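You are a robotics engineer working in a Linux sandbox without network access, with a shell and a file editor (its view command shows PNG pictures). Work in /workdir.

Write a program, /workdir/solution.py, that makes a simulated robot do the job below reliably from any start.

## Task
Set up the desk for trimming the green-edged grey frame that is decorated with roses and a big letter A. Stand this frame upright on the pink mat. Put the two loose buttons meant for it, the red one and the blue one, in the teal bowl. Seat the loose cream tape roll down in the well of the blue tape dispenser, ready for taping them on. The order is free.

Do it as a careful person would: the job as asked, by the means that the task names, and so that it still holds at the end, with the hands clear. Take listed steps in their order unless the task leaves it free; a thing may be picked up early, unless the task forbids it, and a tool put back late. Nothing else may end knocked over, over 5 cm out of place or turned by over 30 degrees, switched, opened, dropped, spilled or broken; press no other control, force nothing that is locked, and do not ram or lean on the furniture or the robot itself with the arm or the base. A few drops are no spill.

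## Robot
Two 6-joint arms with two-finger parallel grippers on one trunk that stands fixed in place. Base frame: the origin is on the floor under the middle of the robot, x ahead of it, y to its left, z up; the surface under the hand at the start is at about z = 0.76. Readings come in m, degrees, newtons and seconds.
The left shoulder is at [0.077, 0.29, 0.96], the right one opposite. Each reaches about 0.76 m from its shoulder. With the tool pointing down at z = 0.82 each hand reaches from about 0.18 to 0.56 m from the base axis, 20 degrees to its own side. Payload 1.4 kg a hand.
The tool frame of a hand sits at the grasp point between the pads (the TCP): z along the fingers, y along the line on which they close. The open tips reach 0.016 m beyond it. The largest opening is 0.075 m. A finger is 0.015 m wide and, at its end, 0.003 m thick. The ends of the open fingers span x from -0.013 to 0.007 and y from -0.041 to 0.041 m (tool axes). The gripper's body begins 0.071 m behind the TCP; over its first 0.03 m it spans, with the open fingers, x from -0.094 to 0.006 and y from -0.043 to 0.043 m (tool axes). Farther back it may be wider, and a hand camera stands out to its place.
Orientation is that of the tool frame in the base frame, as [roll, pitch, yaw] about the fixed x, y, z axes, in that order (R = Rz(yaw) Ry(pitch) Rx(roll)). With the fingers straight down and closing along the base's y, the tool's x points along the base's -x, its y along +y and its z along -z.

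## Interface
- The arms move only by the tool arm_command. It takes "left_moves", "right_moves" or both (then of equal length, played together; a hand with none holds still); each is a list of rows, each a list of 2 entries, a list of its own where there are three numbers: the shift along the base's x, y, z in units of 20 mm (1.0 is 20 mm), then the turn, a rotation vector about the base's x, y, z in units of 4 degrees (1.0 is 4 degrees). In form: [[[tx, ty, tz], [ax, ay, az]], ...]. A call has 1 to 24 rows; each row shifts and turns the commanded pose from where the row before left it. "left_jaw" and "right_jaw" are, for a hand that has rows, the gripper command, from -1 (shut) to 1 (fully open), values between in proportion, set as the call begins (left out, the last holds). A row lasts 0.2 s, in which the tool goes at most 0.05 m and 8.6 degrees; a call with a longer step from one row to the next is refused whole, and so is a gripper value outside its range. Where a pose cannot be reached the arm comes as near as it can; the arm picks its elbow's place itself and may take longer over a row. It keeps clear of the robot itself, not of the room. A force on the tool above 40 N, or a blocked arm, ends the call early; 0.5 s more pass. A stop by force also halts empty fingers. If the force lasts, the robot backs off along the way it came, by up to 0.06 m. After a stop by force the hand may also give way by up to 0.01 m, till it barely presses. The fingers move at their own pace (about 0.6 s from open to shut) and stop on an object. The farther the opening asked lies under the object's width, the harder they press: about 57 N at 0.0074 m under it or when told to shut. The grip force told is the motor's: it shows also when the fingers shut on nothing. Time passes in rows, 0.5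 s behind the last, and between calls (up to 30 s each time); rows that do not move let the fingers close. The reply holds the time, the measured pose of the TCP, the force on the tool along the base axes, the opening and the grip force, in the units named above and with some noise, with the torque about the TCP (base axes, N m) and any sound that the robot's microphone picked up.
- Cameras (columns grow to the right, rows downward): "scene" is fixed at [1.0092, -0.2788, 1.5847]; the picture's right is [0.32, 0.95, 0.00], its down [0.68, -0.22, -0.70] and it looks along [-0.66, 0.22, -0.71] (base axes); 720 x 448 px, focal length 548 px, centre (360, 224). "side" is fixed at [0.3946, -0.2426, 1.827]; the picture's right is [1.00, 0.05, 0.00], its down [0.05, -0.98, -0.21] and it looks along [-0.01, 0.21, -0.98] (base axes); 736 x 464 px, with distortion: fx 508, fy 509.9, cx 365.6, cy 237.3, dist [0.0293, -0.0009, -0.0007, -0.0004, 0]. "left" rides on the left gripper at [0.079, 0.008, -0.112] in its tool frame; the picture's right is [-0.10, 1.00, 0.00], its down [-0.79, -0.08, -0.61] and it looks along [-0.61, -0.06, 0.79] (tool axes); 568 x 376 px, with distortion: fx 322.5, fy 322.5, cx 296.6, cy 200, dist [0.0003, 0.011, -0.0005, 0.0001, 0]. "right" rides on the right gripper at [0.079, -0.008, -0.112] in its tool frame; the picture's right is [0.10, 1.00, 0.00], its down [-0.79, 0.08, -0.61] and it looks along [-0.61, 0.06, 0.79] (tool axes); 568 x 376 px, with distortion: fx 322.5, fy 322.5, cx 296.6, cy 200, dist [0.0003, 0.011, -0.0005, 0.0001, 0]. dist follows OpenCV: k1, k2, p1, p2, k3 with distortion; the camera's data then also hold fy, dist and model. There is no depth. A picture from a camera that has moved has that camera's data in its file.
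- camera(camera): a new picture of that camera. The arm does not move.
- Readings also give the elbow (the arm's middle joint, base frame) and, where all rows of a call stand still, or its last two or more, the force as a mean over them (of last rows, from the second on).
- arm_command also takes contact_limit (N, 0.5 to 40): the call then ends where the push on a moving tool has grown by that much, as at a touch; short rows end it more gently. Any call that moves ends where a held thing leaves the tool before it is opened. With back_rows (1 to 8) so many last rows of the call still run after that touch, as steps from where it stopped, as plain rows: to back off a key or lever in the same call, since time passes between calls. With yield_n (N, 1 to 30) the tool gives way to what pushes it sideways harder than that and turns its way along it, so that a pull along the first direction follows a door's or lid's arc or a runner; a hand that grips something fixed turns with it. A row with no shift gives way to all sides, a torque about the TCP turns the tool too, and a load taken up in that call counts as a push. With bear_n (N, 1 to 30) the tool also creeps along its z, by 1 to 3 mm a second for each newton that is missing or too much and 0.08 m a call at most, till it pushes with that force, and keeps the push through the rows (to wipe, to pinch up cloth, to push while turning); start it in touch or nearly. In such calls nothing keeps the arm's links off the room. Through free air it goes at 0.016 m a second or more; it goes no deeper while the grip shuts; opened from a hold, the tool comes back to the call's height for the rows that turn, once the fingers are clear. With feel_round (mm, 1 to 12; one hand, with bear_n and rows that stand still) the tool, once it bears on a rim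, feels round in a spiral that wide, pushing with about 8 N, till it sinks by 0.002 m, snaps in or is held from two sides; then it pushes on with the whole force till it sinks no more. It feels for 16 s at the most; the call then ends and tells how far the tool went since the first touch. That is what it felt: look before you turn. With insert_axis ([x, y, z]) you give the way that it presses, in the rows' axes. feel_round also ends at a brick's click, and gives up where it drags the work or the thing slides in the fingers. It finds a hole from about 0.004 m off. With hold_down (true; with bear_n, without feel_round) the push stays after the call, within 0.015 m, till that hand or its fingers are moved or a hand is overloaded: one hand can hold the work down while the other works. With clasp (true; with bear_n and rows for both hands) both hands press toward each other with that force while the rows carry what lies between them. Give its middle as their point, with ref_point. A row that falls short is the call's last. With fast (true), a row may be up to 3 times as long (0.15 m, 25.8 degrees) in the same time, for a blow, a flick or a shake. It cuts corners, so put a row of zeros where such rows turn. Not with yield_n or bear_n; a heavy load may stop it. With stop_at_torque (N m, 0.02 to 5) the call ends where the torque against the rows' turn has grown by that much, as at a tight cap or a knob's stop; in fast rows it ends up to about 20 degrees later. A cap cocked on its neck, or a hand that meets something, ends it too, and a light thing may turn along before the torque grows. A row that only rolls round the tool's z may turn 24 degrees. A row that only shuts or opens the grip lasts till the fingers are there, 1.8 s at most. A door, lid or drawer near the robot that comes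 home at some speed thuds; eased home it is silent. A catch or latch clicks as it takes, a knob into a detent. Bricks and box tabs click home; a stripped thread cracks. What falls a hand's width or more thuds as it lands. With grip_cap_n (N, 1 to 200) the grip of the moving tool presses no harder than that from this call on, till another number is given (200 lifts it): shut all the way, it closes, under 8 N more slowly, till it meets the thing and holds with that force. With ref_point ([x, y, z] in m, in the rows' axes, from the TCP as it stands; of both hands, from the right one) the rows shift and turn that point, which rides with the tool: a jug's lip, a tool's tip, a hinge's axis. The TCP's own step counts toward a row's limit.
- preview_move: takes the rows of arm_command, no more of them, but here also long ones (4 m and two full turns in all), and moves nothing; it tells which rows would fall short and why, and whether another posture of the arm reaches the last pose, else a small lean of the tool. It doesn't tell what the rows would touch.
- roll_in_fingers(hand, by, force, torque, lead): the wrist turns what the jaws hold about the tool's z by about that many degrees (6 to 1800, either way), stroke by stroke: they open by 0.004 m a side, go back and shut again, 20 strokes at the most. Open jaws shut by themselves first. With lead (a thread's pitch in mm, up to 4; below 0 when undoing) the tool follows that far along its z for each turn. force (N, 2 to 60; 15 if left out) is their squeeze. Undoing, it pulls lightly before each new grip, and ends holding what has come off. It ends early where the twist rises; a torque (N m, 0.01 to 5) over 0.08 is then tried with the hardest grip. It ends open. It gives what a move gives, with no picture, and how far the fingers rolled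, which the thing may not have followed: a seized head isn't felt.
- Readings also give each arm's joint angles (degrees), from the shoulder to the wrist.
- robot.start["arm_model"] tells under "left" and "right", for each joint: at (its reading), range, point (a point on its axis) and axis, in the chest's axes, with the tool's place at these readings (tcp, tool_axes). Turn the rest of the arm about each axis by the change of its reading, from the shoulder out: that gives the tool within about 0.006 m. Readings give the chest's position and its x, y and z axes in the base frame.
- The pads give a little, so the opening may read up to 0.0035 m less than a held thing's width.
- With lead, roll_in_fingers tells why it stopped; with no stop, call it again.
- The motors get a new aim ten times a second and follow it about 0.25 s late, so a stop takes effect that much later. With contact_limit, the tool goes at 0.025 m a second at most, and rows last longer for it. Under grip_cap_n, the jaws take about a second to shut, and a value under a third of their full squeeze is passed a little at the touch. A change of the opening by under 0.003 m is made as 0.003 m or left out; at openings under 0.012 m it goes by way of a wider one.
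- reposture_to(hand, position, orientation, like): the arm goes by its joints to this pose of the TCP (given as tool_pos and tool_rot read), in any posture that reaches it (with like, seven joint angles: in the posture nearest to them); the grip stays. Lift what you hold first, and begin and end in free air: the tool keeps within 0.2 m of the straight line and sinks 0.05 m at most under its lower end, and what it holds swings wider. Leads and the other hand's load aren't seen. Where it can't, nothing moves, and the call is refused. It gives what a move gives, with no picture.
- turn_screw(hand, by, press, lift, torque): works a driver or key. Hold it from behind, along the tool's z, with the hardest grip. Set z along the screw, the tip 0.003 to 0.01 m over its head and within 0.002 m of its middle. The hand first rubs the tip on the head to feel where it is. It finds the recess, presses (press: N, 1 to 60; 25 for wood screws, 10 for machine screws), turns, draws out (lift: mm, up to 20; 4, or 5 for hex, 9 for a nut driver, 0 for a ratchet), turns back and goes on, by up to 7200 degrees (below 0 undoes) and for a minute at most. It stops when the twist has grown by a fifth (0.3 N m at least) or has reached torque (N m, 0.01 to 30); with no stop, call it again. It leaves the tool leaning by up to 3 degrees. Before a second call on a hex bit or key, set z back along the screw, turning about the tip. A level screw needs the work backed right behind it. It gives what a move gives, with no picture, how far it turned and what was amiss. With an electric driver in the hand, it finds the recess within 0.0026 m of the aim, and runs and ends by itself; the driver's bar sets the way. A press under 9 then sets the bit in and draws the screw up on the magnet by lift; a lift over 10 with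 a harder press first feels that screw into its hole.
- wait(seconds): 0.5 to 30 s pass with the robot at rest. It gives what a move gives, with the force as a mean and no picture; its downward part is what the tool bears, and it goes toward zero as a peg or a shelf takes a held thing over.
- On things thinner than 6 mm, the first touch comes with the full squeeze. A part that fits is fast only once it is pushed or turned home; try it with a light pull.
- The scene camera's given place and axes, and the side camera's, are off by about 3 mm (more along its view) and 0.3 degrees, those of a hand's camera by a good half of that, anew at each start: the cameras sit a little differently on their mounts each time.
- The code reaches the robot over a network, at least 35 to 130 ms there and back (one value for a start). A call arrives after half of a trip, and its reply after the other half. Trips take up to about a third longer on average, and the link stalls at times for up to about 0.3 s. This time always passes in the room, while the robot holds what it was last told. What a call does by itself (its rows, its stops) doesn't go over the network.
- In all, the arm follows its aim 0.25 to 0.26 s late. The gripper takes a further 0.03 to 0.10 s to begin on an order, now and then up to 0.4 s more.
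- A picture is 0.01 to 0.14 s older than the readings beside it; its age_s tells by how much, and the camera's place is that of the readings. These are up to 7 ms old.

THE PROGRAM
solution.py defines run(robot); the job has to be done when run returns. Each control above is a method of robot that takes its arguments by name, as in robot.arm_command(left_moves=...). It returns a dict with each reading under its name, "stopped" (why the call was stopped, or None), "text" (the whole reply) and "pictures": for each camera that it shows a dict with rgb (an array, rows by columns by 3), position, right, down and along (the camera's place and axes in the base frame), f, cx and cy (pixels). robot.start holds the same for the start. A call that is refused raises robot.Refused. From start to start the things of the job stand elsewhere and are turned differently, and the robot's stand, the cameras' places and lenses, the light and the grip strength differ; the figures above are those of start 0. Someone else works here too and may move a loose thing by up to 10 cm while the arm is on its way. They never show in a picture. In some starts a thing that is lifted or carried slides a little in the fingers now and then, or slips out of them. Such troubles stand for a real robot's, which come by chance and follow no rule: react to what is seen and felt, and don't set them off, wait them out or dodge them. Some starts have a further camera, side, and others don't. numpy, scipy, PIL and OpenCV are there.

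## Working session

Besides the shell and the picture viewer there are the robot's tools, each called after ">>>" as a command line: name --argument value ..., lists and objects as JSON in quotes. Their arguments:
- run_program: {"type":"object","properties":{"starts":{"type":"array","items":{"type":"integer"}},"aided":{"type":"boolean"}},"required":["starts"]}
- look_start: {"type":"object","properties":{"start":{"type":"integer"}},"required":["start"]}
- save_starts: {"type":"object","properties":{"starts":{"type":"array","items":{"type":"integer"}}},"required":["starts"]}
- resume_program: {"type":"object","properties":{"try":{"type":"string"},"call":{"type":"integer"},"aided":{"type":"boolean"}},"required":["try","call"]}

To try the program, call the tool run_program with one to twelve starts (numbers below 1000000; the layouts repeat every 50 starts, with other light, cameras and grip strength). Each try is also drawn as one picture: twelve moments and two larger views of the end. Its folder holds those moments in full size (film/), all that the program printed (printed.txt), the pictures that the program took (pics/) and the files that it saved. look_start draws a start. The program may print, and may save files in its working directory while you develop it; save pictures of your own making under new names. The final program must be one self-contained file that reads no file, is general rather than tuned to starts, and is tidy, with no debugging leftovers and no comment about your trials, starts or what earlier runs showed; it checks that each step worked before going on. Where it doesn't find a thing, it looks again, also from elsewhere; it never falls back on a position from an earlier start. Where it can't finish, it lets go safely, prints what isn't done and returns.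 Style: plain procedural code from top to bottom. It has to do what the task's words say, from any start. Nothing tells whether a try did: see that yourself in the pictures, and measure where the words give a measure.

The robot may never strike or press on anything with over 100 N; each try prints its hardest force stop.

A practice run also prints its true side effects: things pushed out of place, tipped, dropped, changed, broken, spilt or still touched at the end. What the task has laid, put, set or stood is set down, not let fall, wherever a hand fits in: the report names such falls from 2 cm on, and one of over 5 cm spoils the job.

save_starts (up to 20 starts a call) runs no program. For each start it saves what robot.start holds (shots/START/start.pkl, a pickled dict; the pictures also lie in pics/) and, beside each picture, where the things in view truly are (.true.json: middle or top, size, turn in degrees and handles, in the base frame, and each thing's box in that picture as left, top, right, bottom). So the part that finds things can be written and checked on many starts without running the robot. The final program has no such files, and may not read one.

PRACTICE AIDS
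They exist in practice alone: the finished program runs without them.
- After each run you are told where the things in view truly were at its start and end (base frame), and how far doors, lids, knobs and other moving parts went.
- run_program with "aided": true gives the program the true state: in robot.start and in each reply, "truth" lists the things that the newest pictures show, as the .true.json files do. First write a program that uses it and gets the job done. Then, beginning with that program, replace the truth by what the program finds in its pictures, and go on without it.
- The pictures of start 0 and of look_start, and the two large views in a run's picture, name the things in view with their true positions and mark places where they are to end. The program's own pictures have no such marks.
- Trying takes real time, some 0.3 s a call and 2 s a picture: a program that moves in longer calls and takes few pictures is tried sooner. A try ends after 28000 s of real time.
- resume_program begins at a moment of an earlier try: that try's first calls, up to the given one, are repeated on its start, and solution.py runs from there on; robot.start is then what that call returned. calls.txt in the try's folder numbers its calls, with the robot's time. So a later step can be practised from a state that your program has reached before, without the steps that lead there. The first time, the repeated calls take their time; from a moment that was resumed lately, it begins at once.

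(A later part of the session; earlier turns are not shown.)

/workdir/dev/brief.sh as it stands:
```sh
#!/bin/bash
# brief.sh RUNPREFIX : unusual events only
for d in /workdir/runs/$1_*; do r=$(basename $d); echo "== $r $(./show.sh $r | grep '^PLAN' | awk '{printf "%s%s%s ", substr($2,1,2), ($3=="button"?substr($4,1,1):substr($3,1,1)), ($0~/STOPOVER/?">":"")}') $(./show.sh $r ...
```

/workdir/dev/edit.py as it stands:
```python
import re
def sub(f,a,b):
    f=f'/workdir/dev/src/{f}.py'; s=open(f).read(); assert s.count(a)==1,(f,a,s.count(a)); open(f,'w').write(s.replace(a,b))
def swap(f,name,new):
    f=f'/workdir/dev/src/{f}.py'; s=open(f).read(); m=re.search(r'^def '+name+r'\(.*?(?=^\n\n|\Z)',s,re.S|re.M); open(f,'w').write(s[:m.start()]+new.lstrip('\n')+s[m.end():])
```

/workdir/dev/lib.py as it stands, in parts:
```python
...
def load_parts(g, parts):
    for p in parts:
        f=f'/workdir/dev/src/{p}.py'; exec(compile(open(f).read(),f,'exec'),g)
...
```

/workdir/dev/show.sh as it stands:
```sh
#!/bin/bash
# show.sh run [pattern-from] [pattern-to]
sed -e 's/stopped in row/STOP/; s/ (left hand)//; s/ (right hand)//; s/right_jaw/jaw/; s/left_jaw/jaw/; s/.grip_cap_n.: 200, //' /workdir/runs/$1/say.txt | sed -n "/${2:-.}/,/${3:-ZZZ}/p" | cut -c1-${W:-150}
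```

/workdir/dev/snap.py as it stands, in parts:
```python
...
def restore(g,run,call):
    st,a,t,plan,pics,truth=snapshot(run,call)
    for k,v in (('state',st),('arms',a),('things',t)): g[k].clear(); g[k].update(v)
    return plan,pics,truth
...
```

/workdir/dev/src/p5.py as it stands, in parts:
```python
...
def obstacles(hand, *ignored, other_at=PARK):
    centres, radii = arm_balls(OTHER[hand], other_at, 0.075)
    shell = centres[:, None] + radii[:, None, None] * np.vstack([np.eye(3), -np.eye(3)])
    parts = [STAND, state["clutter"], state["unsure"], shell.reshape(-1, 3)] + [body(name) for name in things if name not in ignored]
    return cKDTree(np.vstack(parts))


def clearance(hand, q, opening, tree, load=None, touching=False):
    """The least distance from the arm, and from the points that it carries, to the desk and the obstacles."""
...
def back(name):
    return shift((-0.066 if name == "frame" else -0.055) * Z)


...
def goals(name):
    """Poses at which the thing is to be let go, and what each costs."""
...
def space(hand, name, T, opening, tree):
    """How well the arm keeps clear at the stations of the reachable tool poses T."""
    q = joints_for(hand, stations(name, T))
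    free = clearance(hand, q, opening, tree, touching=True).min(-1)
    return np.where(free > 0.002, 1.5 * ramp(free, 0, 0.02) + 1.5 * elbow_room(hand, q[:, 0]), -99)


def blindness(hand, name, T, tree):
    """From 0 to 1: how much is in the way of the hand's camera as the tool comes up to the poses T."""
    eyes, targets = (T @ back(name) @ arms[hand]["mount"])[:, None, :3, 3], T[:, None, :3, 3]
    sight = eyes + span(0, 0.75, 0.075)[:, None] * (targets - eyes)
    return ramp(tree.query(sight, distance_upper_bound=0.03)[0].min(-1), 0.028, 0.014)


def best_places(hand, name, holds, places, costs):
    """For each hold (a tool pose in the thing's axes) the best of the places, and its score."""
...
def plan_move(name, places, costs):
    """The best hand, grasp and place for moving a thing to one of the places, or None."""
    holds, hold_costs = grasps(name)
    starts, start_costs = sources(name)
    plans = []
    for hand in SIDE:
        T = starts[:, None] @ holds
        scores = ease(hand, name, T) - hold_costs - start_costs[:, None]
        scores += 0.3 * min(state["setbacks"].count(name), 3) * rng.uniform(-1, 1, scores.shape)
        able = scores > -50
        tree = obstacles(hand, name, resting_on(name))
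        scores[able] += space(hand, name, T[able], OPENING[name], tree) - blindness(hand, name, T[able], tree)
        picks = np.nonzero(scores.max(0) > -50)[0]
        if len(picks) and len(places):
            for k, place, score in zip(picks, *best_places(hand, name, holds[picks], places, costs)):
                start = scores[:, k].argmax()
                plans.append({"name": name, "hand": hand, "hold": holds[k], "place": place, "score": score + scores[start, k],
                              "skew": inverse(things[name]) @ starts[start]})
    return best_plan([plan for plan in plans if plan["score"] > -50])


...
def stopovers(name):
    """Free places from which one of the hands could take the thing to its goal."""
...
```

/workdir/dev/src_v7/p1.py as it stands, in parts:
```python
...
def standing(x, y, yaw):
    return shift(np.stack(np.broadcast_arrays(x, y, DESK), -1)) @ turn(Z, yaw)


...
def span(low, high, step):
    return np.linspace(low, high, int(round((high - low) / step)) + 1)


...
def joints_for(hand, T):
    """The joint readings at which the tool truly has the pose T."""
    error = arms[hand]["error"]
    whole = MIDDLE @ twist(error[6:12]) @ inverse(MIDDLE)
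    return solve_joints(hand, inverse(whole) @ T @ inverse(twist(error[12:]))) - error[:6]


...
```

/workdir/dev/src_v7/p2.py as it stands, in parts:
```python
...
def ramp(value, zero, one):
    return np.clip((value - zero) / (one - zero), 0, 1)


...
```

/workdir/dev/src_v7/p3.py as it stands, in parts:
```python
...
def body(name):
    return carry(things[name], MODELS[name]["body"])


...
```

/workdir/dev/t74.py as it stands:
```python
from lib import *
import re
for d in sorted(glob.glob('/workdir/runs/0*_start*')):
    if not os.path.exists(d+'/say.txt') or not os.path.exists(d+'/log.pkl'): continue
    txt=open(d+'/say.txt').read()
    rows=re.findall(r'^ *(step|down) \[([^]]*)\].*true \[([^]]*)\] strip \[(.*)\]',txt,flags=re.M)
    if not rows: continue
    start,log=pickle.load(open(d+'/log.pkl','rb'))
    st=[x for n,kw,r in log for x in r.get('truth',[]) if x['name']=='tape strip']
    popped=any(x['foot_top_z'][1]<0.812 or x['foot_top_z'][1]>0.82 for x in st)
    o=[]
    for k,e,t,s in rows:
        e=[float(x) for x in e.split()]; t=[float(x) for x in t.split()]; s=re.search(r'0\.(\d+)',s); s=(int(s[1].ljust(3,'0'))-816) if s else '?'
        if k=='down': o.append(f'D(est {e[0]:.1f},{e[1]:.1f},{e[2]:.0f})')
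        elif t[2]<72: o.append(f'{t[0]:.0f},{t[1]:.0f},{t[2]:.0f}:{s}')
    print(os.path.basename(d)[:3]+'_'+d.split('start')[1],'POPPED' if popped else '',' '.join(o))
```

```bash
cd /workdir/dev; cat > t82.py <<'E'
from lib import *
from snap import restore
g={}; load_parts(g,['p1','p2','p3','p4','p5','p6'])
plan,pics,truth=restore(g,'029_start38',276)
globals().update({k:v for k,v in g.items() if not k.startswith('__')})
name='red button'
for x,y in [(0.168,0.074),(0.175,0.074),(0.185,0.074),(0.2,0.074),(0.215,0.074),(0.24,0.074),(0.18,0.0),(0.19,0.15)]:
    things[name]=standing(x,y,0.0)
    p=plan_move(name,*goals(name)); p2=plan_move(name,*stopovers(name))
    for p in (p,p2):
        if p is None: print(x,y,None); continue
        T=things[name]@p['skew']@p['hold']; tree=obstacles(p['hand'],name)
        q=joints_for(p['hand'],T)
        print(x,y,p['hand'],round(p['score'],2),'tilt',round(np.degrees(np.arccos(-T[2,2]))),'yaw',round(np.degrees(np.arctan2(-T[1,0],-T[0,0]))),'blind',blindness(p['hand'],name,T[None],tree).round(2),'free',(1e3*clearance(p['hand'],q,0.04,tree,touching=True)).round(1),q.round())
E
python3 t82.py
```

```text
0.168 0.074 right 4.9 tilt 12 yaw 0 blind [1.] free 5.2 [65. 46. 90. 45. 81. 69.]
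0.168 0.074 right 10.23 tilt 12 yaw 0 blind [1.] free 5.2 [65. 46. 90. 45. 81. 69.]
0.175 0.074 right 5.09 tilt 24 yaw -15 blind [0.5] free 11.5 [59. 47. 93. 43. 69. 77.]
0.175 0.074 right 10.67 tilt 24 yaw 0 blind [0.48] free 17.9 [61. 54. 80. 54. 71. 62.]
0.185 0.074 right 6.33 tilt 24 yaw 0 blind [0.] free 27.8 [60. 55. 78. 56. 71. 61.]
0.185 0.074 right 11.9 tilt 24 yaw 0 blind [0.] free 27.8 [60. 55. 78. 56. 71. 61.]
0.2 0.074 right 7.07 tilt 12 yaw 15 blind [0.09] free 29.9 [63. 53. 76. 55. 83. 51.]
0.2 0.074 right 12.64 tilt 12 yaw 30 blind [0.] free 23.2 [65. 57. 68. 60. 85. 38.]
0.215 0.074 right 7.16 tilt 12 yaw -30 blind [0.] free 29.9 [58. 41. 98. 36. 80. 92.]
0.215 0.074 left 12.7 tilt 12 yaw 0 blind [0.] free 29.9 [ 42.  36. 113.  43.  82.  43.]
0.24 0.074 right 7.16 tilt 12 yaw 75 blind [0.] free 25.6 [66. 41. 95. 29. 89. -4.]
0.24 0.074 right 12.89 tilt 0 yaw 60 blind [0.] free 30.0 [66. 52. 75. 49. 91. 10.]
0.18 0.0 right 5.84 tilt 24 yaw 0 blind [0.24] free 23.4 [ 54.  44. 100.  46.  72.  56.]
0.18 0.0 left 11.28 tilt 24 yaw 0 blind [0.24] free 23.4 [50. 48. 95. 55. 71. 50.]
0.19 0.15 right 6.31 tilt 24 yaw -30 blind [0.] free 18.2 [62. 53. 80. 41. 68. 96.]
0.19 0.15 right 11.82 tilt 24 yaw -15 blind [0.] free 25.7 [62. 62. 63. 56. 68. 80.]
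```

```bash
cd /workdir/dev; python3 - <<'E'
from edit import *
sub('p5',"scores[able] += space(hand, name, T[able], OPENING[name], tree) - blindness(hand, name, T[able], tree)","scores[able] += space(hand, name, T[able], OPENING[name], tree) - blindness(hand, name, T[able], tree)")
swap('p5','blindness','''
def blindness(hand, name, T, tree):
    """What it costs that things are in the way of the hand's camera as the tool comes up to the poses T."""
    eyes, targets = (T @ back(name) @ arms[hand]["mount"])[:, None, :3, 3], T[:, None, :3, 3]
    sight = eyes + span(0, 0.75, 0.075)[:, None] * (targets - eyes)
    nearest = tree.query(sight, distance_upper_bound=0.03)[0].min(-1)
    return ramp(nearest, 0.028, 0.014) + 2 * ramp(nearest, 0.016, 0.011)
''')
sub('p5','''    parts = [STAND, state["clutter"], state["unsure"], shell.reshape(-1, 3)] + [body(name) for name in things if name not in ignored]
    return cKDTree(np.vstack(parts))''','''    bodies = [body(name) for name in things if name not in ignored]
    return cKDTree(np.vstack([STAND, state["clutter"], state["unsure"], shell.reshape(-1, 3), *bodies]))''')
E
python3 t82.py; grep -n "inject" hooks.py | head
```

```text
0.168 0.074 right 4.01 tilt 36 yaw 0 blind [0.08] free 8.8 [58. 62. 71. 64. 62. 57.]
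0.168 0.074 right 9.52 tilt 24 yaw 0 blind [1.21] free 10.9 [61. 53. 82. 53. 71. 63.]
0.175 0.074 right 5.09 tilt 24 yaw -15 blind [0.5] free 11.5 [59. 47. 93. 43. 69. 77.]
0.175 0.074 right 10.67 tilt 24 yaw 0 blind [0.48] free 17.9 [61. 54. 80. 54. 71. 62.]
0.185 0.074 right 6.33 tilt 24 yaw 0 blind [0.] free 27.8 [60. 55. 78. 56. 71. 61.]
0.185 0.074 right 11.9 tilt 24 yaw 0 blind [0.] free 27.8 [60. 55. 78. 56. 71. 61.]
0.2 0.074 right 7.07 tilt 12 yaw 15 blind [0.09] free 29.9 [63. 53. 76. 55. 83. 51.]
0.2 0.074 right 12.64 tilt 12 yaw 30 blind [0.] free 23.2 [65. 57. 68. 60. 85. 38.]
0.215 0.074 right 7.16 tilt 12 yaw -30 blind [0.] free 29.9 [58. 41. 98. 36. 80. 92.]
0.215 0.074 left 12.7 tilt 12 yaw 0 blind [0.] free 29.9 [ 42.  36. 113.  43.  82.  43.]
0.24 0.074 right 7.16 tilt 12 yaw 75 blind [0.] free 25.6 [66. 41. 95. 29. 89. -4.]
0.24 0.074 right 12.89 tilt 0 yaw 60 blind [0.] free 30.0 [66. 52. 75. 49. 91. 10.]
0.18 0.0 right 5.84 tilt 24 yaw 0 blind [0.24] free 23.4 [ 54.  44. 100.  46.  72.  56.]
0.18 0.0 left 11.28 tilt 24 yaw 0 blind [0.24] free 23.4 [50. 48. 95. 55. 71. 50.]
0.19 0.15 right 6.31 tilt 24 yaw -30 blind [0.] free 18.2 [62. 53. 80. 41. 68. 96.]
0.19 0.15 right 11.82 tilt 24 yaw -15 blind [0.] free 25.7 [62. 62. 63. 56. 68. 80.]
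36:def inject(g,robot,names):
59:    if os.path.exists('/workdir/dev/inject.txt'): inject(g,robot,open('/workdir/dev/inject.txt').read().strip().split(','))
```

```bash
cd /workdir; cat solution.py; ls runs | sed 's/.*_start//' | sort -n | uniq | tr '\n' ' '
```

```text
import sys; sys.path.insert(0,'/workdir/dev')
from hooks import dev_run
def run(robot): dev_run(robot)
0 1 2 3 4 5 6 7 8 9 10 11 12 13 14 15 16 17 18 19 20 21 22 23 24 25 26 27 28 29 30 31 32 33 34 35 36 37 38 39 51 52 53 54 55 56 57 58 59 60 61 67 73 80 86 88 100 101 102 103 104 105 106 107 108 109 110 111 119 124 128 131 134 138 139 161 178 184 188 210 223 
```

>>> run_program --starts '[38,302,305,309,313,318,323,326,329,332,335,339]' --aided true

```text
start 38: the program ran to its end; ended at 396 s after 319 calls; force stops 0; side effects: none; picture: runs/031_start38/film.png
truly, at the start (base frame, m): decorated letter frame middle [0.35, 0.142, 0.829], turned -88.0 degrees; pink craft mat middle [0.607, 0.183, 0.761], turned -58.0 degrees; button middle [0.244, 0.064, 0.762], turned -58.0 degrees; bead bowl middle [0.564, -0.231, 0.783], turned 150.0 degrees; button middle [0.446, -0.144, 0.762], turned -179.0 degrees; tape roll middle [0.46, 0.05, 0.785], turned -35.0 degrees; tape dispenser well top [0.507, -0.002, 0.77], turned -45.0 degrees; frame strut middle [0.397, 0.148, 0.8], turned to 59.5 degrees (shut 0.0, open 60.0); tape strip middle [0.477, -0.032, 0.816], turned -45.0 degrees; ink pad middle [0.325, 0.368, 0.768], turned -45.0 degrees; tape dispenser middle [0.502, -0.007, 0.788], turned -45.0 degrees; rubber stamp middle [0.219, 0.417, 0.774], turned -45.0 degrees; middle desk drawer middle [0.447, 0.022, 0.653], slid to 0.0 (shut 0.0, open 0.32); rubber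 stamp middle [0.258, 0.456, 0.774], turned -40.0 degrees; chipboard card middle [0.417, 0.467, 0.761], turned -49.0 degrees; sequin pot lid middle [0.666, 0.173, 0.778], turned -45.0 degrees
truly, at the end (base frame, m): decorated letter frame middle [0.6, 0.147, 0.831], turned -157.0 degrees; pink craft mat middle [0.607, 0.183, 0.761], turned -58.0 degrees; button middle [0.56, -0.23, 0.769], turned -73.0 degrees; bead bowl middle [0.564, -0.231, 0.783], turned 150.0 degrees; button middle [0.563, -0.232, 0.772], turned -88.0 degrees; tape roll middle [0.507, -0.002, 0.795], turned -44.0 degrees; paint dauber middle [0.23, 0.598, 0.801], turned -45.0 degrees; bead jar lid middle [0.339, 0.707, 0.849], turned -45.0 degrees; rubber stamp middle [0.258, 0.456, 0.774], turned -40.0 degrees; rubber stamp middle [0.219, 0.417, 0.774], turned -45.0 degrees; wooden plaque middle [0.145, 0.513, 0.766], turned -42.0 degrees; paint palette middle [0.311, 0.552, 0.765], turned -45.0 degrees; bead jar middle [0.339, 0.707, 0.806], turned -45.0 degrees; ink pad middle [0.325, 0.368, 0.768], turned -45.0 degrees; sanding block middle [0.042, 0.608, 0.775], turned 45.0 degrees; chipboard card middle [0.417, 0.467, 0.761], turned -49.0 degrees
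truly, parts that move: frame strut turns from 0 (shut) to 60 (open) degrees: 59.5 at the start, 59.5 to 59.9 on the way, 59.8 at the end; middle desk drawer slides from 0 (shut) to 320 (open) mm: 0 at the start, 0 to 0 on the way, 0 at the end; trinket box lid turns from 0 (shut) to 105 (open) degrees: -0 at the start, -0 to -0 on the way, -0 at the end; hole press lever turns from 0 (shut) to 30 (open) degrees: -0 at the start, -0 to -0 on the way, -0 at the end; hole press pin slides from 0 (shut) to 22 (open) mm: -0 at the start, -0 to -0 on the way, -0 at the end
Done.

start 302: the program ran to its end; ended at 367 s after 283 calls; force stops 0; side effects: none; picture: runs/031_start302/film.png
truly, at the start (base frame, m): decorated letter frame middle [0.373, 0.295, 0.829], turned 98.0 degrees; pink craft mat middle [0.658, 0.05, 0.761], turned -103.0 degrees; button middle [0.333, 0.194, 0.762], turned -176.0 degrees; bead bowl middle [0.343, -0.201, 0.783], turned -89.0 degrees; button middle [0.346, 0.032, 0.762], turned 117.0 degrees; tape roll middle [0.41, 0.075, 0.785], turned 41.0 degrees; tape dispenser well top [0.457, -0.01, 0.77], turned -90.0 degrees; tape strip middle [0.415, -0.01, 0.816], turned -90.0 degrees; tape dispenser middle [0.45, -0.01, 0.788], turned -90.0 degrees; frame strut middle [0.327, 0.285, 0.8], turned to 59.5 degrees (shut 0.0, open 60.0); chipboard scrap middle [0.54, -0.151, 0.761], turned -65.0 degrees; middle desk drawer middle [0.431, 0.05, 0.653], slid to 0.0 (shut 0.0, open 0.32); rubber stamp middle [0.55, 0.49, 0.774], turned -90.0 degrees; chipboard scrap middle [0.532, -0.28, 0.761], turned -20.0 degrees; left desk drawer middle [0.432, 0.6, 0.653], slid to 0.0 (shut 0.0, open 0.32); wooden plaque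 middle [0.565, 0.61, 0.766], turned -87.0 degrees
truly, at the end (base frame, m): decorated letter frame middle [0.659, 0.101, 0.831], turned 72.0 degrees; pink craft mat middle [0.658, 0.05, 0.761], turned -103.0 degrees; button middle [0.337, -0.197, 0.769], turned 123.0 degrees; bead bowl middle [0.343, -0.201, 0.783], turned -89.0 degrees; button middle [0.347, -0.207, 0.772], turned -15.0 degrees; tape roll middle [0.458, -0.01, 0.795], turned 90.0 degrees; tape dispenser well top [0.457, -0.01, 0.77], turned -90.0 degrees; embosser crank middle [0.543, -0.64, 0.872], turned to 0.0 degrees (shut 0.0, open 720.0); hole press lever middle [0.566, -0.36, 0.895], turned to -0.0 degrees (shut 0.0, open 30.0)
truly, parts that move: frame strut turns from 0 (shut) to 60 (open) degrees: 59.5 at the start, 58.3 to 59.9 on the way, 59.8 at the end; middle desk drawer slides from 0 (shut) to 320 (open) mm: 0 at the start, 0 to 0 on the way, 0 at the end; left desk drawer slides from 0 (shut) to 320 (open) mm: 0 at the start, 0 to 0 on the way, 0 at the end; hole press lever turns from 0 (shut) to 30 (open) degrees: -0 at the start, -0 to -0 on the way, -0 at the end; embosser crank turns from 0 (shut) to 720 (open) degrees: 0 at the start, 0 to 0 on the way, 0 at the end; hole press pin slides from 0 (shut) to 22 (open) mm: -0 at the start, -0 to -0 on the way, -0 at the end; pencil box lid turns from 0 (shut) to 100 (open) degrees: -0 at the start, -0 to -0 on the way, -0 at the end
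Done.

start 305: the program ran to its end; ended at 370 s after 268 calls; force stops 0; side effects: none; picture: runs/031_start305/film.png
truly, at the start (base frame, m): decorated letter frame middle [0.486, 0.263, 0.829], turned 19.0 degrees; pink craft mat middle [0.758, -0.1, 0.761], turned -103.0 degrees; button middle [0.398, -0.047, 0.762], turned -172.0 degrees; bead bowl middle [0.416, -0.298, 0.783], turned 6.0 degrees; button middle [0.426, -0.121, 0.762], turned -30.0 degrees; tape roll middle [0.535, 0.003, 0.785], turned -48.0 degrees; tape dispenser well top [0.557, -0.16, 0.77], turned -90.0 degrees; frame strut middle [0.466, 0.306, 0.8], turned to 59.5 degrees (shut 0.0, open 60.0); tape strip middle [0.515, -0.16, 0.816], turned -90.0 degrees; tape dispenser middle [0.55, -0.16, 0.788], turned -90.0 degrees; left desk drawer middle [0.532, 0.45, 0.653], slid to 0.0 (shut 0.0, open 0.32); middle desk drawer middle [0.531, -0.1, 0.653], slid to 0.0 (shut 0.0, open 0.32); rubber stamp middle [0.65, 0.34, 0.774], turned -90.0 degrees; wooden plaque middle [0.665, 0.46, 0.766], turned -87.0 degrees; chipboard scrap middle [0.64, -0.301, 0.761], turned -65.0 degrees
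truly, at the end (base frame, m): decorated letter frame middle [0.737, -0.049, 0.831], turned 9.0 degrees; pink craft mat middle [0.758, -0.1, 0.761], turned -103.0 degrees; bead bowl middle [0.416, -0.298, 0.783], turned 6.0 degrees; button middle [0.413, -0.298, 0.772], turned -116.0 degrees; tape roll middle [0.558, -0.161, 0.795], turned -92.0 degrees; tape dispenser well top [0.557, -0.16, 0.77], turned -90.0 degrees
truly, parts that move: frame strut turns from 0 (shut) to 60 (open) degrees: 59.5 at the start, 59.2 to 59.5 on the way, 59.2 at the end; left desk drawer slides from 0 (shut) to 320 (open) mm: 0 at the start, 0 to 0 on the way, 0 at the end; middle desk drawer slides from 0 (shut) to 320 (open) mm: 0 at the start, 0 to 0 on the way, 0 at the end; hole press lever turns from 0 (shut) to 30 (open) degrees: -0 at the start, -0 to -0 on the way, -0 at the end; trinket box lid turns from 0 (shut) to 105 (open) degrees: -0 at the start, -0 to -0 on the way, -0 at the end; hole press pin slides from 0 (shut) to 22 (open) mm: -0 at the start, -0 to -0 on the way, -0 at the end
Done.

start 309: the program ran to its end; ended at 361 s after 284 calls; force stops 0; side effects: none; picture: runs/031_start309/film.png
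truly, at the start (base frame, m): decorated letter frame middle [0.422, 0.272, 0.829], turned 105.0 degrees; pink craft mat middle [0.708, -0.05, 0.761], turned -103.0 degrees; button middle [0.544, 0.005, 0.762], turned -96.0 degrees; bead bowl middle [0.426, -0.387, 0.783], turned 41.0 degrees; button middle [0.322, -0.097, 0.762], turned -105.0 degrees; tape roll middle [0.427, 0.095, 0.785], turned -111.0 degrees; tape dispenser well top [0.507, -0.11, 0.77], turned -90.0 degrees; tape strip middle [0.465, -0.11, 0.816], turned -90.0 degrees; frame strut middle [0.377, 0.256, 0.8], turned to 59.5 degrees (shut 0.0, open 60.0); tape dispenser middle [0.5, -0.11, 0.788], turned -90.0 degrees; chipboard scrap middle [0.59, -0.251, 0.761], turned -65.0 degrees; middle desk drawer middle [0.481, -0.05, 0.653], slid to 0.0 (shut 0.0, open 0.32); chipboard scrap middle [0.582, -0.38, 0.761], turned -20.0 degrees; hole press lever middle [0.616, -0.46, 0.895], turned to -0.0 degrees (shut 0.0, open 30.0)
truly, at the end (base frame, m): decorated letter frame middle [0.709, 0.006, 0.831], turned 71.0 degrees; pink craft mat middle [0.708, -0.05, 0.761], turned -103.0 degrees; button middle [0.427, -0.394, 0.769], turned 145.0 degrees; bead bowl middle [0.426, -0.387, 0.783], turned 41.0 degrees; button middle [0.426, -0.387, 0.772], turned 167.0 degrees; tape roll middle [0.507, -0.109, 0.795], turned -90.0 degrees; tape dispenser well top [0.507, -0.11, 0.77], turned -90.0 degrees; hole press lever middle [0.616, -0.46, 0.895], turned to -0.0 degrees (shut 0.0, open 30.0)
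truly, parts that move: frame strut turns from 0 (shut) to 60 (open) degrees: 59.5 at the start, 59.5 to 59.9 on the way, 59.8 at the end; middle desk drawer slides from 0 (shut) to 320 (open) mm: 0 at the start, 0 to 0 on the way, 0 at the end; hole press lever turns from 0 (shut) to 30 (open) degrees: -0 at the start, -0 to -0 on the way, -0 at the end; hole press pin slides from 0 (shut) to 22 (open) mm: -0 at the start, -0 to -0 on the way, -0 at the end; left desk drawer slides from 0 (shut) to 320 (open) mm: 0 at the start, 0 to 0 on the way, 0 at the end; right desk drawer slides from 0 (shut) to 320 (open) mm: 0 at the start, 0 to 0 on the way, 0 at the end
Done.

start 313: the program ran to its end; ended at 370 s after 272 calls; force stops 0; side effects: none; picture: runs/031_start313/film.png
truly, at the start (base frame, m): decorated letter frame middle [0.316, 0.376, 0.829], turned 27.0 degrees; pink craft mat middle [0.658, 0.05, 0.761], turned -103.0 degrees; button middle [0.29, 0.116, 0.762], turned -127.0 degrees; bead bowl middle [0.429, -0.255, 0.783], turned 174.0 degrees; button middle [0.321, 0.021, 0.762], turned 76.0 degrees; tape roll middle [0.486, 0.095, 0.785], turned 165.0 degrees; tape dispenser well top [0.457, -0.01, 0.77], turned -90.0 degrees; tape strip middle [0.415, -0.01, 0.816], turned -90.0 degrees; tape dispenser middle [0.45, -0.01, 0.788], turned -90.0 degrees; frame strut middle [0.29, 0.416, 0.8], turned to 59.5 degrees (shut 0.0, open 60.0); chipboard scrap middle [0.54, -0.151, 0.761], turned -65.0 degrees; middle desk drawer middle [0.431, 0.05, 0.653], slid to 0.0 (shut 0.0, open 0.32); chipboard scrap middle [0.532, -0.279, 0.761], turned -20.0 degrees; hole press lever middle [0.566, -0.36, 0.895], turned to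 -0.0 degrees (shut 0.0, open 30.0); ink pad middle [0.59, 0.38, 0.768], turned -90.0 degrees
truly, at the end (base frame, m): decorated letter frame middle [0.655, 0.104, 0.831], turned 81.0 degrees; pink craft mat middle [0.658, 0.05, 0.761], turned -103.0 degrees; button middle [0.431, -0.259, 0.769], turned -171.0 degrees; bead bowl middle [0.429, -0.255, 0.783], turned 174.0 degrees; button middle [0.422, -0.246, 0.771], turned 97.0 degrees; tape roll middle [0.458, -0.01, 0.795], turned -90.0 degrees; tape dispenser well top [0.457, -0.01, 0.77], turned -90.0 degrees; embosser crank middle [0.543, -0.64, 0.872], turned to 0.0 degrees (shut 0.0, open 720.0); hole press lever middle [0.566, -0.36, 0.895], turned to -0.0 degrees (shut 0.0, open 30.0)
truly, parts that move: frame strut turns from 0 (shut) to 60 (open) degrees: 59.5 at the start, 59.4 to 59.9 on the way, 59.4 at the end; middle desk drawer slides from 0 (shut) to 320 (open) mm: 0 at the start, 0 to 0 on the way, 0 at the end; hole press lever turns from 0 (shut) to 30 (open) degrees: -0 at the start, -0 to -0 on the way, -0 at the end; embosser crank turns from 0 (shut) to 720 (open) degrees: 0 at the start, 0 to 0 on the way, 0 at the end; hole press pin slides from 0 (shut) to 22 (open) mm: -0 at the start, -0 to -0 on the way, -0 at the end; left desk drawer slides from 0 (shut) to 320 (open) mm: 0 at the start, 0 to 0 on the way, 0 at the end; trinket box lid turns from 0 (shut) to 105 (open) degrees: -0 at the start, -0 to -0 on the way, -0 at the end; pencil box lid turns from 0 (shut) to 100 (open) degrees: -0 at the start, -0 to -0 on the way, -0 at the end
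Done.

start 318: the program ran to its end; ended at 376 s after 294 calls; force stops 0; side effects: none; picture: runs/031_start318/film.png
truly, at the start (base frame, m): decorated letter frame middle [0.39, 0.163, 0.829], turned 158.0 degrees; pink craft mat middle [0.658, 0.0, 0.761], turned -103.0 degrees; button middle [0.376, 0.007, 0.762], turned -162.0 degrees; bead bowl middle [0.426, -0.232, 0.783], turned -160.0 degrees; button middle [0.267, -0.19, 0.762], turned 69.0 degrees; tape roll middle [0.479, 0.022, 0.785], turned -63.0 degrees; tape dispenser well top [0.457, -0.06, 0.77], turned -90.0 degrees; frame strut middle [0.375, 0.118, 0.8], turned to 59.5 degrees (shut 0.0, open 60.0); tape strip middle [0.415, -0.06, 0.816], turned -90.0 degrees; tape dispenser middle [0.45, -0.06, 0.788], turned -90.0 degrees; chipboard scrap middle [0.54, -0.201, 0.761], turned -65.0 degrees; middle desk drawer middle [0.431, 0.0, 0.653], slid to 0.0 (shut 0.0, open 0.32); hole press lever middle [0.566, -0.41, 0.895], turned to -0.0 degrees (shut 0.0, open 30.0); chipboard scrap middle [0.532, -0.329, 0.761], turned -20.0 degrees; ink pad middle [0.59, 0.33, 0.768], turned -90.0 degrees; self-adhesive rose middle [0.62, -0.28, 0.766], turned -16.0 degrees
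truly, at the end (base frame, m): decorated letter frame middle [0.657, 0.052, 0.831], turned 90.0 degrees; pink craft mat middle [0.658, 0.0, 0.761], turned -103.0 degrees; button middle [0.426, -0.235, 0.769], turned -177.0 degrees; bead bowl middle [0.426, -0.232, 0.783], turned -160.0 degrees; button middle [0.425, -0.234, 0.772], turned 84.0 degrees; tape roll middle [0.457, -0.061, 0.795], turned -90.0 degrees; tape dispenser well top [0.457, -0.06, 0.77], turned -90.0 degrees; hole press lever middle [0.566, -0.41, 0.895], turned to -0.0 degrees (shut 0.0, open 30.0); embosser crank middle [0.543, -0.69, 0.872], turned to 0.0 degrees (shut 0.0, open 720.0)
truly, parts that move: frame strut turns from 0 (shut) to 60 (open) degrees: 59.5 at the start, 59.3 to 59.9 on the way, 59.7 at the end; middle desk drawer slides from 0 (shut) to 320 (open) mm: 0 at the start, 0 to 0 on the way, 0 at the end; hole press lever turns from 0 (shut) to 30 (open) degrees: -0 at the start, -0 to -0 on the way, -0 at the end; hole press pin slides from 0 (shut) to 22 (open) mm: -0 at the start, -0 to -0 on the way, -0 at the end; pencil box lid turns from 0 (shut) to 100 (open) degrees: -0 at the start, -0 to -0 on the way, -0 at the end; embosser crank turns from 0 (shut) to 720 (open) degrees: 0 at the start, 0 to 0 on the way, 0 at the end
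Done.

start 323: the program ran to its end; ended at 406 s after 308 calls; force stops 0; side effects: none; picture: runs/031_start323/film.png
truly, at the start (base frame, m): decorated letter frame middle [0.319, 0.122, 0.829], turned 94.0 degrees; pink craft mat middle [0.748, 0.183, 0.761], turned -58.0 degrees; button middle [0.558, -0.109, 0.762], turned -16.0 degrees; bead bowl middle [0.709, -0.237, 0.783], turned 64.0 degrees; button middle [0.508, -0.09, 0.762], turned 109.0 degrees; tape roll middle [0.513, 0.071, 0.785], turned 84.0 degrees; tape dispenser well top [0.649, -0.002, 0.77], turned -45.0 degrees; frame strut middle [0.272, 0.114, 0.8], turned to 59.5 degrees (shut 0.0, open 60.0); tape strip middle [0.619, -0.032, 0.816], turned -45.0 degrees; ink pad middle [0.466, 0.368, 0.768], turned -45.0 degrees; rubber stamp middle [0.36, 0.417, 0.774], turned -45.0 degrees; tape dispenser middle [0.643, -0.007, 0.788], turned -45.0 degrees
truly, at the end (base frame, m): decorated letter frame middle [0.705, 0.192, 0.831], turned 60.0 degrees; pink craft mat middle [0.748, 0.183, 0.761], turned -58.0 degrees; button middle [0.712, -0.245, 0.772], turned -155.0 degrees; bead bowl middle [0.702, -0.24, 0.783], turned 61.0 degrees; button middle [0.703, -0.241, 0.769], turned 105.0 degrees; tape roll middle [0.649, -0.001, 0.795], turned 135.0 degrees; tape dispenser well top [0.649, -0.002, 0.77], turned -45.0 degrees; wooden plaque middle [0.286, 0.513, 0.766], turned -42.0 degrees; sanding block middle [0.184, 0.608, 0.775], turned 45.0 degrees; paint dauber middle [0.371, 0.598, 0.801], turned -45.0 degrees; rubber stamp middle [0.36, 0.417, 0.774], turned -45.0 degrees; rubber stamp middle [0.399, 0.456, 0.774], turned -40.0 degrees; paint palette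 middle [0.452, 0.552, 0.765], turned -45.0 degrees
truly, parts that move: frame strut turns from 0 (shut) to 60 (open) degrees: 59.5 at the start, 59.2 to 59.9 on the way, 59.2 at the end; left desk drawer slides from 0 (shut) to 320 (open) mm: 0 at the start, 0 to 0 on the way, 0 at the end; middle desk drawer slides from 0 (shut) to 320 (open) mm: 0 at the start, 0 to 0 on the way, 0 at the end; trinket box lid turns from 0 (shut) to 105 (open) degrees: -0 at the start, -0 to -0 on the way, -0 at the end; hole press lever turns from 0 (shut) to 30 (open) degrees: -0 at the start, -0 to -0 on the way, -0 at the end; hole press pin slides from 0 (shut) to 22 (open) mm: -0 at the start, -0 to -0 on the way, -0 at the end
Done.

start 326: the program ran to its end; ended at 408 s after 310 calls; force stops 0; side effects: none; picture: runs/031_start326/film.png
truly, at the start (base frame, m): decorated letter frame middle [0.329, 0.268, 0.829], turned 67.0 degrees; pink craft mat middle [0.658, 0.0, 0.761], turned -103.0 degrees; button middle [0.49, 0.036, 0.762], turned 102.0 degrees; bead bowl middle [0.412, -0.351, 0.783], turned -8.0 degrees; button middle [0.354, -0.258, 0.762], turned 37.0 degrees; tape roll middle [0.396, 0.021, 0.785], turned 11.0 degrees; tape dispenser well top [0.457, -0.06, 0.77], turned -90.0 degrees; tape strip middle [0.415, -0.06, 0.816], turned -90.0 degrees; frame strut middle [0.284, 0.283, 0.8], turned to 59.5 degrees (shut 0.0, open 60.0); hole press lever middle [0.566, -0.41, 0.895], turned to -0.0 degrees (shut 0.0, open 30.0); tape dispenser middle [0.45, -0.06, 0.788], turned -90.0 degrees; chipboard scrap middle [0.532, -0.329, 0.761], turned -20.0 degrees; chipboard scrap middle [0.54, -0.201, 0.761], turned -65.0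 degrees; hole press pin middle [0.615, -0.41, 0.83], slid to -0.0 (shut 0.0, open 0.022); self-adhesive rose middle [0.62, -0.28, 0.766], turned -16.0 degrees; middle desk drawer middle [0.431, 0.0, 0.653], slid to 0.0 (shut 0.0, open 0.32)
truly, at the end (base frame, m): decorated letter frame middle [0.652, 0.053, 0.831], turned 70.0 degrees; pink craft mat middle [0.658, 0.0, 0.761], turned -103.0 degrees; button middle [0.414, -0.351, 0.769], turned 178.0 degrees; bead bowl middle [0.412, -0.351, 0.783], turned -8.0 degrees; button middle [0.411, -0.355, 0.772], turned -143.0 degrees; tape roll middle [0.458, -0.059, 0.795], turned -90.0 degrees; tape dispenser well top [0.457, -0.06, 0.77], turned -90.0 degrees; hole press lever middle [0.566, -0.41, 0.895], turned to -0.0 degrees (shut 0.0, open 30.0); embosser crank middle [0.543, -0.69, 0.872], turned to 0.0 degrees (shut 0.0, open 720.0)
truly, parts that move: frame strut turns from 0 (shut) to 60 (open) degrees: 59.5 at the start, 59.2 to 59.9 on the way, 59.2 at the end; hole press lever turns from 0 (shut) to 30 (open) degrees: -0 at the start, -0 to -0 on the way, -0 at the end; hole press pin slides from 0 (shut) to 22 (open) mm: -0 at the start, -0 to -0 on the way, -0 at the end; middle desk drawer slides from 0 (shut) to 320 (open) mm: 0 at the start, 0 to 0 on the way, 0 at the end; embosser crank turns from 0 (shut) to 720 (open) degrees: 0 at the start, 0 to 0 on the way, 0 at the end; left desk drawer slides from 0 (shut) to 320 (open) mm: 0 at the start, 0 to 0 on the way, 0 at the end
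Done.

start 329: the program ran to its end; ended at 342 s after 250 calls; force stops 0; side effects: none; picture: runs/031_start329/film.png
truly, at the start (base frame, m): decorated letter frame middle [0.395, 0.165, 0.829], turned -19.0 degrees; pink craft mat middle [0.658, 0.0, 0.761], turned -103.0 degrees; button middle [0.251, -0.018, 0.762], turned -8.0 degrees; bead bowl middle [0.421, -0.256, 0.783], turned 57.0 degrees; button middle [0.307, -0.242, 0.762], turned -147.0 degrees; tape roll middle [0.479, 0.019, 0.785], turned -139.0 degrees; tape dispenser well top [0.457, -0.06, 0.77], turned -90.0 degrees; tape strip middle [0.415, -0.06, 0.816], turned -90.0 degrees; tape dispenser middle [0.45, -0.06, 0.788], turned -90.0 degrees; frame strut middle [0.406, 0.211, 0.8], turned to 59.5 degrees (shut 0.0, open 60.0); chipboard scrap middle [0.54, -0.201, 0.761], turned -65.0 degrees; rubber stamp middle [0.55, 0.44, 0.774], turned -90.0 degrees; chipboard scrap middle [0.532, -0.33, 0.761], turned -20.0 degrees; hole press lever middle [0.566, -0.41, 0.895], turned to -0.0 degrees (shut 0.0, open 30.0); wooden plaque middle [0.565, 0.56, 0.766], turned -87.0 degrees; ink pad middle [0.59, 0.33, 0.768], turned -90.0 degrees
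truly, at the end (base frame, m): decorated letter frame middle [0.628, 0.024, 0.831], turned 10.0 degrees; pink craft mat middle [0.658, 0.0, 0.761], turned -103.0 degrees; bead bowl middle [0.421, -0.256, 0.783], turned 57.0 degrees; button middle [0.422, -0.258, 0.772], turned 153.0 degrees; tape roll middle [0.458, -0.059, 0.795], turned -90.0 degrees; tape dispenser well top [0.457, -0.06, 0.77], turned -90.0 degrees; hole press lever middle [0.566, -0.41, 0.895], turned to -0.0 degrees (shut 0.0, open 30.0); embosser crank middle [0.543, -0.69, 0.872], turned to 0.0 degrees (shut 0.0, open 720.0)
truly, parts that move: frame strut turns from 0 (shut) to 60 (open) degrees: 59.5 at the start, 59.5 to 59.9 on the way, 59.5 at the end; hole press lever turns from 0 (shut) to 30 (open) degrees: -0 at the start, -0 to -0 on the way, -0 at the end; middle desk drawer slides from 0 (shut) to 320 (open) mm: 0 at the start, 0 to 0 on the way, 0 at the end; embosser crank turns from 0 (shut) to 720 (open) degrees: 0 at the start, 0 to 0 on the way, 0 at the end; hole press pin slides from 0 (shut) to 22 (open) mm: -0 at the start, -0 to -0 on the way, -0 at the end
Done.

start 332: the program ran to its end; ended at 359 s after 246 calls; force stops 0; side effects: none; picture: runs/031_start332/film.png
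truly, at the start (base frame, m): decorated letter frame middle [0.391, 0.237, 0.829], turned 98.0 degrees; pink craft mat middle [0.708, -0.05, 0.761], turned -103.0 degrees; button middle [0.353, 0.054, 0.762], turned -132.0 degrees; bead bowl middle [0.473, -0.326, 0.783], turned 177.0 degrees; button middle [0.394, -0.216, 0.762], turned 55.0 degrees; tape roll middle [0.458, -0.008, 0.785], turned -16.0 degrees; tape dispenser well top [0.507, -0.11, 0.77], turned -90.0 degrees; tape strip middle [0.465, -0.11, 0.816], turned -90.0 degrees; frame strut middle [0.345, 0.227, 0.8], turned to 59.5 degrees (shut 0.0, open 60.0); tape dispenser middle [0.5, -0.11, 0.788], turned -90.0 degrees; chipboard scrap middle [0.59, -0.251, 0.761], turned -65.0 degrees; middle desk drawer middle [0.481, -0.05, 0.653], slid to 0.0 (shut 0.0, open 0.32); chipboard scrap middle [0.582, -0.38, 0.761], turned -20.0 degrees
truly, at the end (base frame, m): decorated letter frame middle [0.712, 0.004, 0.83], turned 78.0 degrees; pink craft mat middle [0.708, -0.05, 0.761], turned -103.0 degrees; bead bowl middle [0.473, -0.326, 0.783], turned 177.0 degrees; button middle [0.477, -0.33, 0.772], turned 144.0 degrees; tape roll middle [0.508, -0.11, 0.795], turned -90.0 degrees; tape dispenser well top [0.507, -0.11, 0.77], turned -90.0 degrees
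truly, parts that move: frame strut turns from 0 (shut) to 60 (open) degrees: 59.5 at the start, 59.4 to 59.9 on the way, 59.9 at the end; middle desk drawer slides from 0 (shut) to 320 (open) mm: 0 at the start, 0 to 0 on the way, 0 at the end; hole press lever turns from 0 (shut) to 30 (open) degrees: -0 at the start, -0 to -0 on the way, -0 at the end; hole press pin slides from 0 (shut) to 22 (open) mm: -0 at the start, -0 to -0 on the way, -0 at the end; left desk drawer slides from 0 (shut) to 320 (open) mm: 0 at the start, 0 to 0 on the way, 0 at the end
Done.

start 335: the program ran to its end; ended at 445 s after 315 calls; force stops 0; side effects: none; picture: runs/031_start335/film.png
truly, at the start (base frame, m): decorated letter frame middle [0.357, 0.224, 0.829], turned 87.0 degrees; pink craft mat middle [0.658, -0.05, 0.761], turned -103.0 degrees; button middle [0.395, -0.004, 0.762], turned 155.0 degrees; bead bowl middle [0.404, -0.337, 0.783], turned 129.0 degrees; button middle [0.319, -0.184, 0.762], turned 3.0 degrees; tape roll middle [0.347, 0.06, 0.785], turned -130.0 degrees; tape dispenser well top [0.457, -0.11, 0.77], turned -90.0 degrees; tape strip middle [0.415, -0.11, 0.816], turned -90.0 degrees; frame strut middle [0.309, 0.222, 0.8], turned to 59.5 degrees (shut 0.0, open 60.0); tape dispenser middle [0.45, -0.11, 0.788], turned -90.0 degrees; chipboard scrap middle [0.54, -0.251, 0.761], turned -65.0 degrees; middle desk drawer middle [0.431, -0.05, 0.653], slid to 0.0 (shut 0.0, open 0.32); chipboard scrap middle [0.532, -0.38, 0.761], turned -20.0 degrees; hole press lever middle [0.566, -0.46, 0.895], turned to -0.0 degrees (shut 0.0, open 30.0); self-adhesive rose middle [0.62, -0.33, 0.766], turned -16.0 degrees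; self-adhesive rose middle [0.64, -0.285, 0.766], turned -53.0 degrees
truly, at the end (base frame, m): decorated letter frame middle [0.653, -0.002, 0.831], turned 69.0 degrees; pink craft mat middle [0.658, -0.05, 0.761], turned -103.0 degrees; button middle [0.404, -0.339, 0.769], turned 123.0 degrees; bead bowl middle [0.404, -0.337, 0.783], turned 129.0 degrees; button middle [0.402, -0.336, 0.772], turned 3.0 degrees; tape roll middle [0.457, -0.11, 0.795], turned -90.0 degrees; tape dispenser well top [0.457, -0.11, 0.77], turned -90.0 degrees; hole press lever middle [0.566, -0.46, 0.895], turned to -0.0 degrees (shut 0.0, open 30.0)
truly, parts that move: frame strut turns from 0 (shut) to 60 (open) degrees: 59.5 at the start, 59.5 to 59.9 on the way, 59.7 at the end; middle desk drawer slides from 0 (shut) to 320 (open) mm: 0 at the start, 0 to 0 on the way, 0 at the end; hole press lever turns from 0 (shut) to 30 (open) degrees: -0 at the start, -0 to -0 on the way, -0 at the end; hole press pin slides from 0 (shut) to 22 (open) mm: -0 at the start, -0 to -0 on the way, -0 at the end; left desk drawer slides from 0 (shut) to 320 (open) mm: 0 at the start, 0 to 0 on the way, 0 at the end; trinket box lid turns from 0 (shut) to 105 (open) degrees: -0 at the start, -0 to -0 on the way, -0 at the end
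Done.

start 339: the program ran to its end; ended at 370 s after 299 calls; force stops 0; side effects: none; picture: runs/031_start339/film.png
truly, at the start (base frame, m): decorated letter frame middle [0.42, 0.227, 0.829], turned -42.0 degrees; pink craft mat middle [0.708, 0.0, 0.761], turned -103.0 degrees; button middle [0.341, -0.034, 0.762], turned -65.0 degrees; bead bowl middle [0.485, -0.323, 0.783], turned -14.0 degrees; button middle [0.345, -0.09, 0.762], turned -45.0 degrees; tape roll middle [0.427, 0.069, 0.785], turned -98.0 degrees; tape dispenser well top [0.507, -0.06, 0.77], turned -90.0 degrees; tape strip middle [0.465, -0.06, 0.816], turned -90.0 degrees; frame strut middle [0.449, 0.265, 0.8], turned to 59.5 degrees (shut 0.0, open 60.0); tape dispenser middle [0.5, -0.06, 0.788], turned -90.0 degrees; rubber stamp middle [0.6, 0.44, 0.774], turned -90.0 degrees; left desk drawer middle [0.482, 0.55, 0.653], slid to 0.0 (shut 0.0, open 0.32); wooden plaque middle [0.615, 0.56, 0.766], turned -87.0 degrees; ink pad middle [0.64, 0.33, 0.768], turned -90.0 degrees; chipboard scrap middle [0.59, -0.201, 0.761], turned -65.0 degrees; rubber stamp middle [0.655, 0.44, 0.774], turned -85.0 degrees
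truly, at the end (base frame, m): decorated letter frame middle [0.666, -0.044, 0.831], turned 10.0 degrees; pink craft mat middle [0.708, 0.0, 0.761], turned -103.0 degrees; bead bowl middle [0.485, -0.323, 0.783], turned -14.0 degrees; button middle [0.489, -0.326, 0.772], turned -31.0 degrees; tape roll middle [0.508, -0.06, 0.795], turned -90.0 degrees; tape dispenser well top [0.507, -0.06, 0.77], turned -90.0 degrees
truly, parts that move: frame strut turns from 0 (shut) to 60 (open) degrees: 59.5 at the start, 59.1 to 59.5 on the way, 59.1 at the end; left desk drawer slides from 0 (shut) to 320 (open) mm: 0 at the start, 0 to 0 on the way, 0 at the end; hole press lever turns from 0 (shut) to 30 (open) degrees: -0 at the start, -0 to -0 on the way, -0 at the end; hole press pin slides from 0 (shut) to 22 (open) mm: -0 at the start, -0 to -0 on the way, -0 at the end; middle desk drawer slides from 0 (shut) to 320 (open) mm: 0 at the start, 0 to 0 on the way, 0 at the end; trinket box lid turns from 0 (shut) to 105 (open) degrees: -0 at the start, -0 to -0 on the way, -0 at the end
Done.
```

```bash
cd /workdir/dev; ./brief.sh 031; python3 t74.py 031 2>&1 | tail -20; ./show.sh 031_start38 | grep -E 'PLAN|refit red'
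```

```text
== 031_start302 rol frl rel blr  [ 0. -1. 51.]
TRAVEL FAILED ('left', array([ 26.586,  46.916,  66.49 ,  31.79 ,  93.688, -81.696]), 0.13)
== 031_start305 ror frl rer blr  [-1.  0. 59.]
== 031_start309 ror frr rer blr  [ 0.  0. 51.]
  pic#111 r UNPLACED q=0.35 a=384 chi=62 [-0.7 10.1  0.6 -0.9  0.3 -0.2]
== 031_start313 rol frl rer blr  [ 0. -1. 51.]
== 031_start318 ror frr rol rer blr  [ 0. -1. 53.]
refit roll [457.4  92.8 785.5] yaw 37 err [-0.6 -9.2 -0.5] -3.6 [0.44 1.65 1.  ] True
setback
refit roll [493.4  49.7 785.5] yaw 37 err [-0.6 -7.3 -0.5] -2.5 [0.22 1.5  1.  ] True
== 031_start323 frl frl ror blr rer> rer  [-2.1 -2.1 58. ]
refit frame [411.3 128.1 829. ] yaw 94 err [-5.7 -5.9  1. ] -0.9 [0.66 1.53 1.9 ] True
  pic#35 l UNPLACED q=0.20 a=290 chi=-1 [0. 0. 0. 0. 0. 0.]
setback
== 031_start326 ror frr frl rer blr  [ 0.  2. 57.]
refit frame [388.  246.4 829. ] yaw 66 err [ 2.  -1.6  1. ] 0.2 [0.68 1.6  1.98] True
setback
== 031_start329 rol frl rer blr  [-3.  0. 57.]
== 031_start332 ror frr rer blr  [ 0.  0. 50.]
  pic#89 r UNPLACED q=0.30 a=345 chi=78 [-6.6 11.2  4.5 -1.5 -0.3 -1. ]
== 031_start335 ror frl rer rer blr  [ 1.  2. 57.]
setback
== 031_start339 ror rer blr frl  [ 0.  0. 54.]
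== 031_start38 ror rer rer blr frr  [ 0.1 -0.  52. ]
setback
029_161  -5,-1,65:-6 -3,-1,68:-2 -1,-1,68:0 0,-1,68:0 2,-1,58:-2 D(est 1.0,-1.2,57)
029_210  -2,-2,63:-5 -1,-1,56:-7 0,0,50:-6 D(est 0.2,0.5,48)
029_28  0,0,63:-2 0,1,53:-6 0,1,52:-6 D(est 0.2,0.6,52)
029_29  -2,1,69:-1 -2,-2,68:-1 -2,-1,64:-4 -1,-2,57:-7 D(est -1.2,-0.8,57)
029_36  -3,0,66:-4 -2,-1,56:-7 -1,-1,56:-7 D(est -0.5,-1.6,54)
029_38  0,-0,71:0 0,-0,63:-3 0,-0,54:-6 0,-0,54:-6 D(est -0.2,-0.4,54)
029_7  0,0,61:-4 0,0,53:-6 0,0,50:-6 D(est -0.9,-0.5,51)
029_73  4,-1,68:0 3,-1,63:0 5,-2,59:0 D(est -0.3,-0.7,59) 4,-1,68:0 4,-1,67:0 5,-1,67:0 6,-1,68:0 6,-1,60:0 6,-3,59:0 D(est -0.8,1.1,59) 3,-1,60:0 4,-1,59:0 D(est -0.5,0.1,59)
031_302  -1,1,71:0 -3,1,68:-3 -3,1,67:-3 -3,0,67:-3 -3,0,66:-3 -2,0,62:-5 -1,-1,55:-6 0,-1,51:-6 D(est -0.7,-0.9,50)
031_305  -1,0,59:-6 D(est -2.1,-0.8,58)
031_309  0,1,63:-2 0,0,51:-6 0,0,51:-6 D(est -0.2,-0.2,52)
031_313  -2,0,63:-5 0,-1,54:-6 0,-1,51:-6 D(est 1.0,-1.8,50)
031_318  -2,0,62:-6 -1,-1,56:-6 0,-1,53:-6 D(est 0.2,-1.0,53)
031_323  -4,-2,70:-2 -3,-3,68:-3 -3,-1,63:-6 -2,-2,58:-7 D(est -1.0,-1.2,58)
031_326  -1,0,71:0 -1,1,64:-3 0,2,57:-5 D(est 0.8,1.2,56)
031_329  -2,-1,71:0 -3,0,57:-8 D(est -1.7,1.4,57)
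031_332  -2,0,63:-5 0,0,55:-6 0,0,50:-6 D(est 0.1,0.6,50)
031_335  0,1,66:0 1,2,57:-3 D(est 0.3,1.8,56)
031_339  -1,-1,64:-3 0,0,54:-6 0,0,54:-6 D(est -0.2,0.3,52)
031_38  -4,1,70:-2 -3,1,69:-2 -1,-0,70:-2 0,-0,67:-2 0,-0,53:-6 0,-0,52:-6 D(est 0.2,-0.9,52)
PLAN roll right final 6.0 place [ 0.503 -0.005  0.781] skew [15.  0. -0.] q [42. 50. 72. 30. 86. -6.] [33. 37. 95.  4. 84. -4.]
PLAN red button right final 7.1 place [ 0.557 -0.235  0.776] skew [  0.   0. -30.] q [59. 40. 97. 39. 92. 94.] [ 4. 59. 59. 58. 93. 98.]
refit red button [237.5  61.7 762. ] yaw 0 err [-6.5 -2.3  0. ] [2. 2. 1.] False
refit red button [237.8  61.  762. ] yaw 0 err [-6.2 -3.   0. ] [1.98 1.98 1.  ] False
refit red button [238.1  60.5 762. ] yaw 0 err [-5.9 -3.5  0. ] [2.02 2.02 1.  ] False
refit red button [237.5  61.  762. ] yaw 0 err [-6.5 -3.   0. ] [2.04 2.04 0.9 ] False
PLAN red button right final 7.2 place [ 0.557 -0.235  0.776] skew [  0.   0. -45.] q [ 54.  38. 106.  29.  80. 103.] [ 5. 63. 51. 59. 95. 69.]
refit red button [237.9  61.8 762. ] yaw 0 err [-6.1 -2.2  0. ] [1.99 1.99 1.  ] False
refit red button [237.9  62.3 762. ] yaw 0 err [-6.1 -1.7  0. ] [1.9 1.9 1. ] False
PLAN blue button right final 7.0 place [ 0.559 -0.233  0.776] skew [ 0.  0. 15.] q [23. 50. 79. 47. 92. 12.] [ 14.  59.  58.  58.  92. -86.]
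PLAN frame right final 4.8 place [0.596 0.14  0.762] skew [0. 0. 0.] q [ 35.  48.  79.  22.  28. -12.] [ 35.  46.  91. -28.  87.  47.]
```

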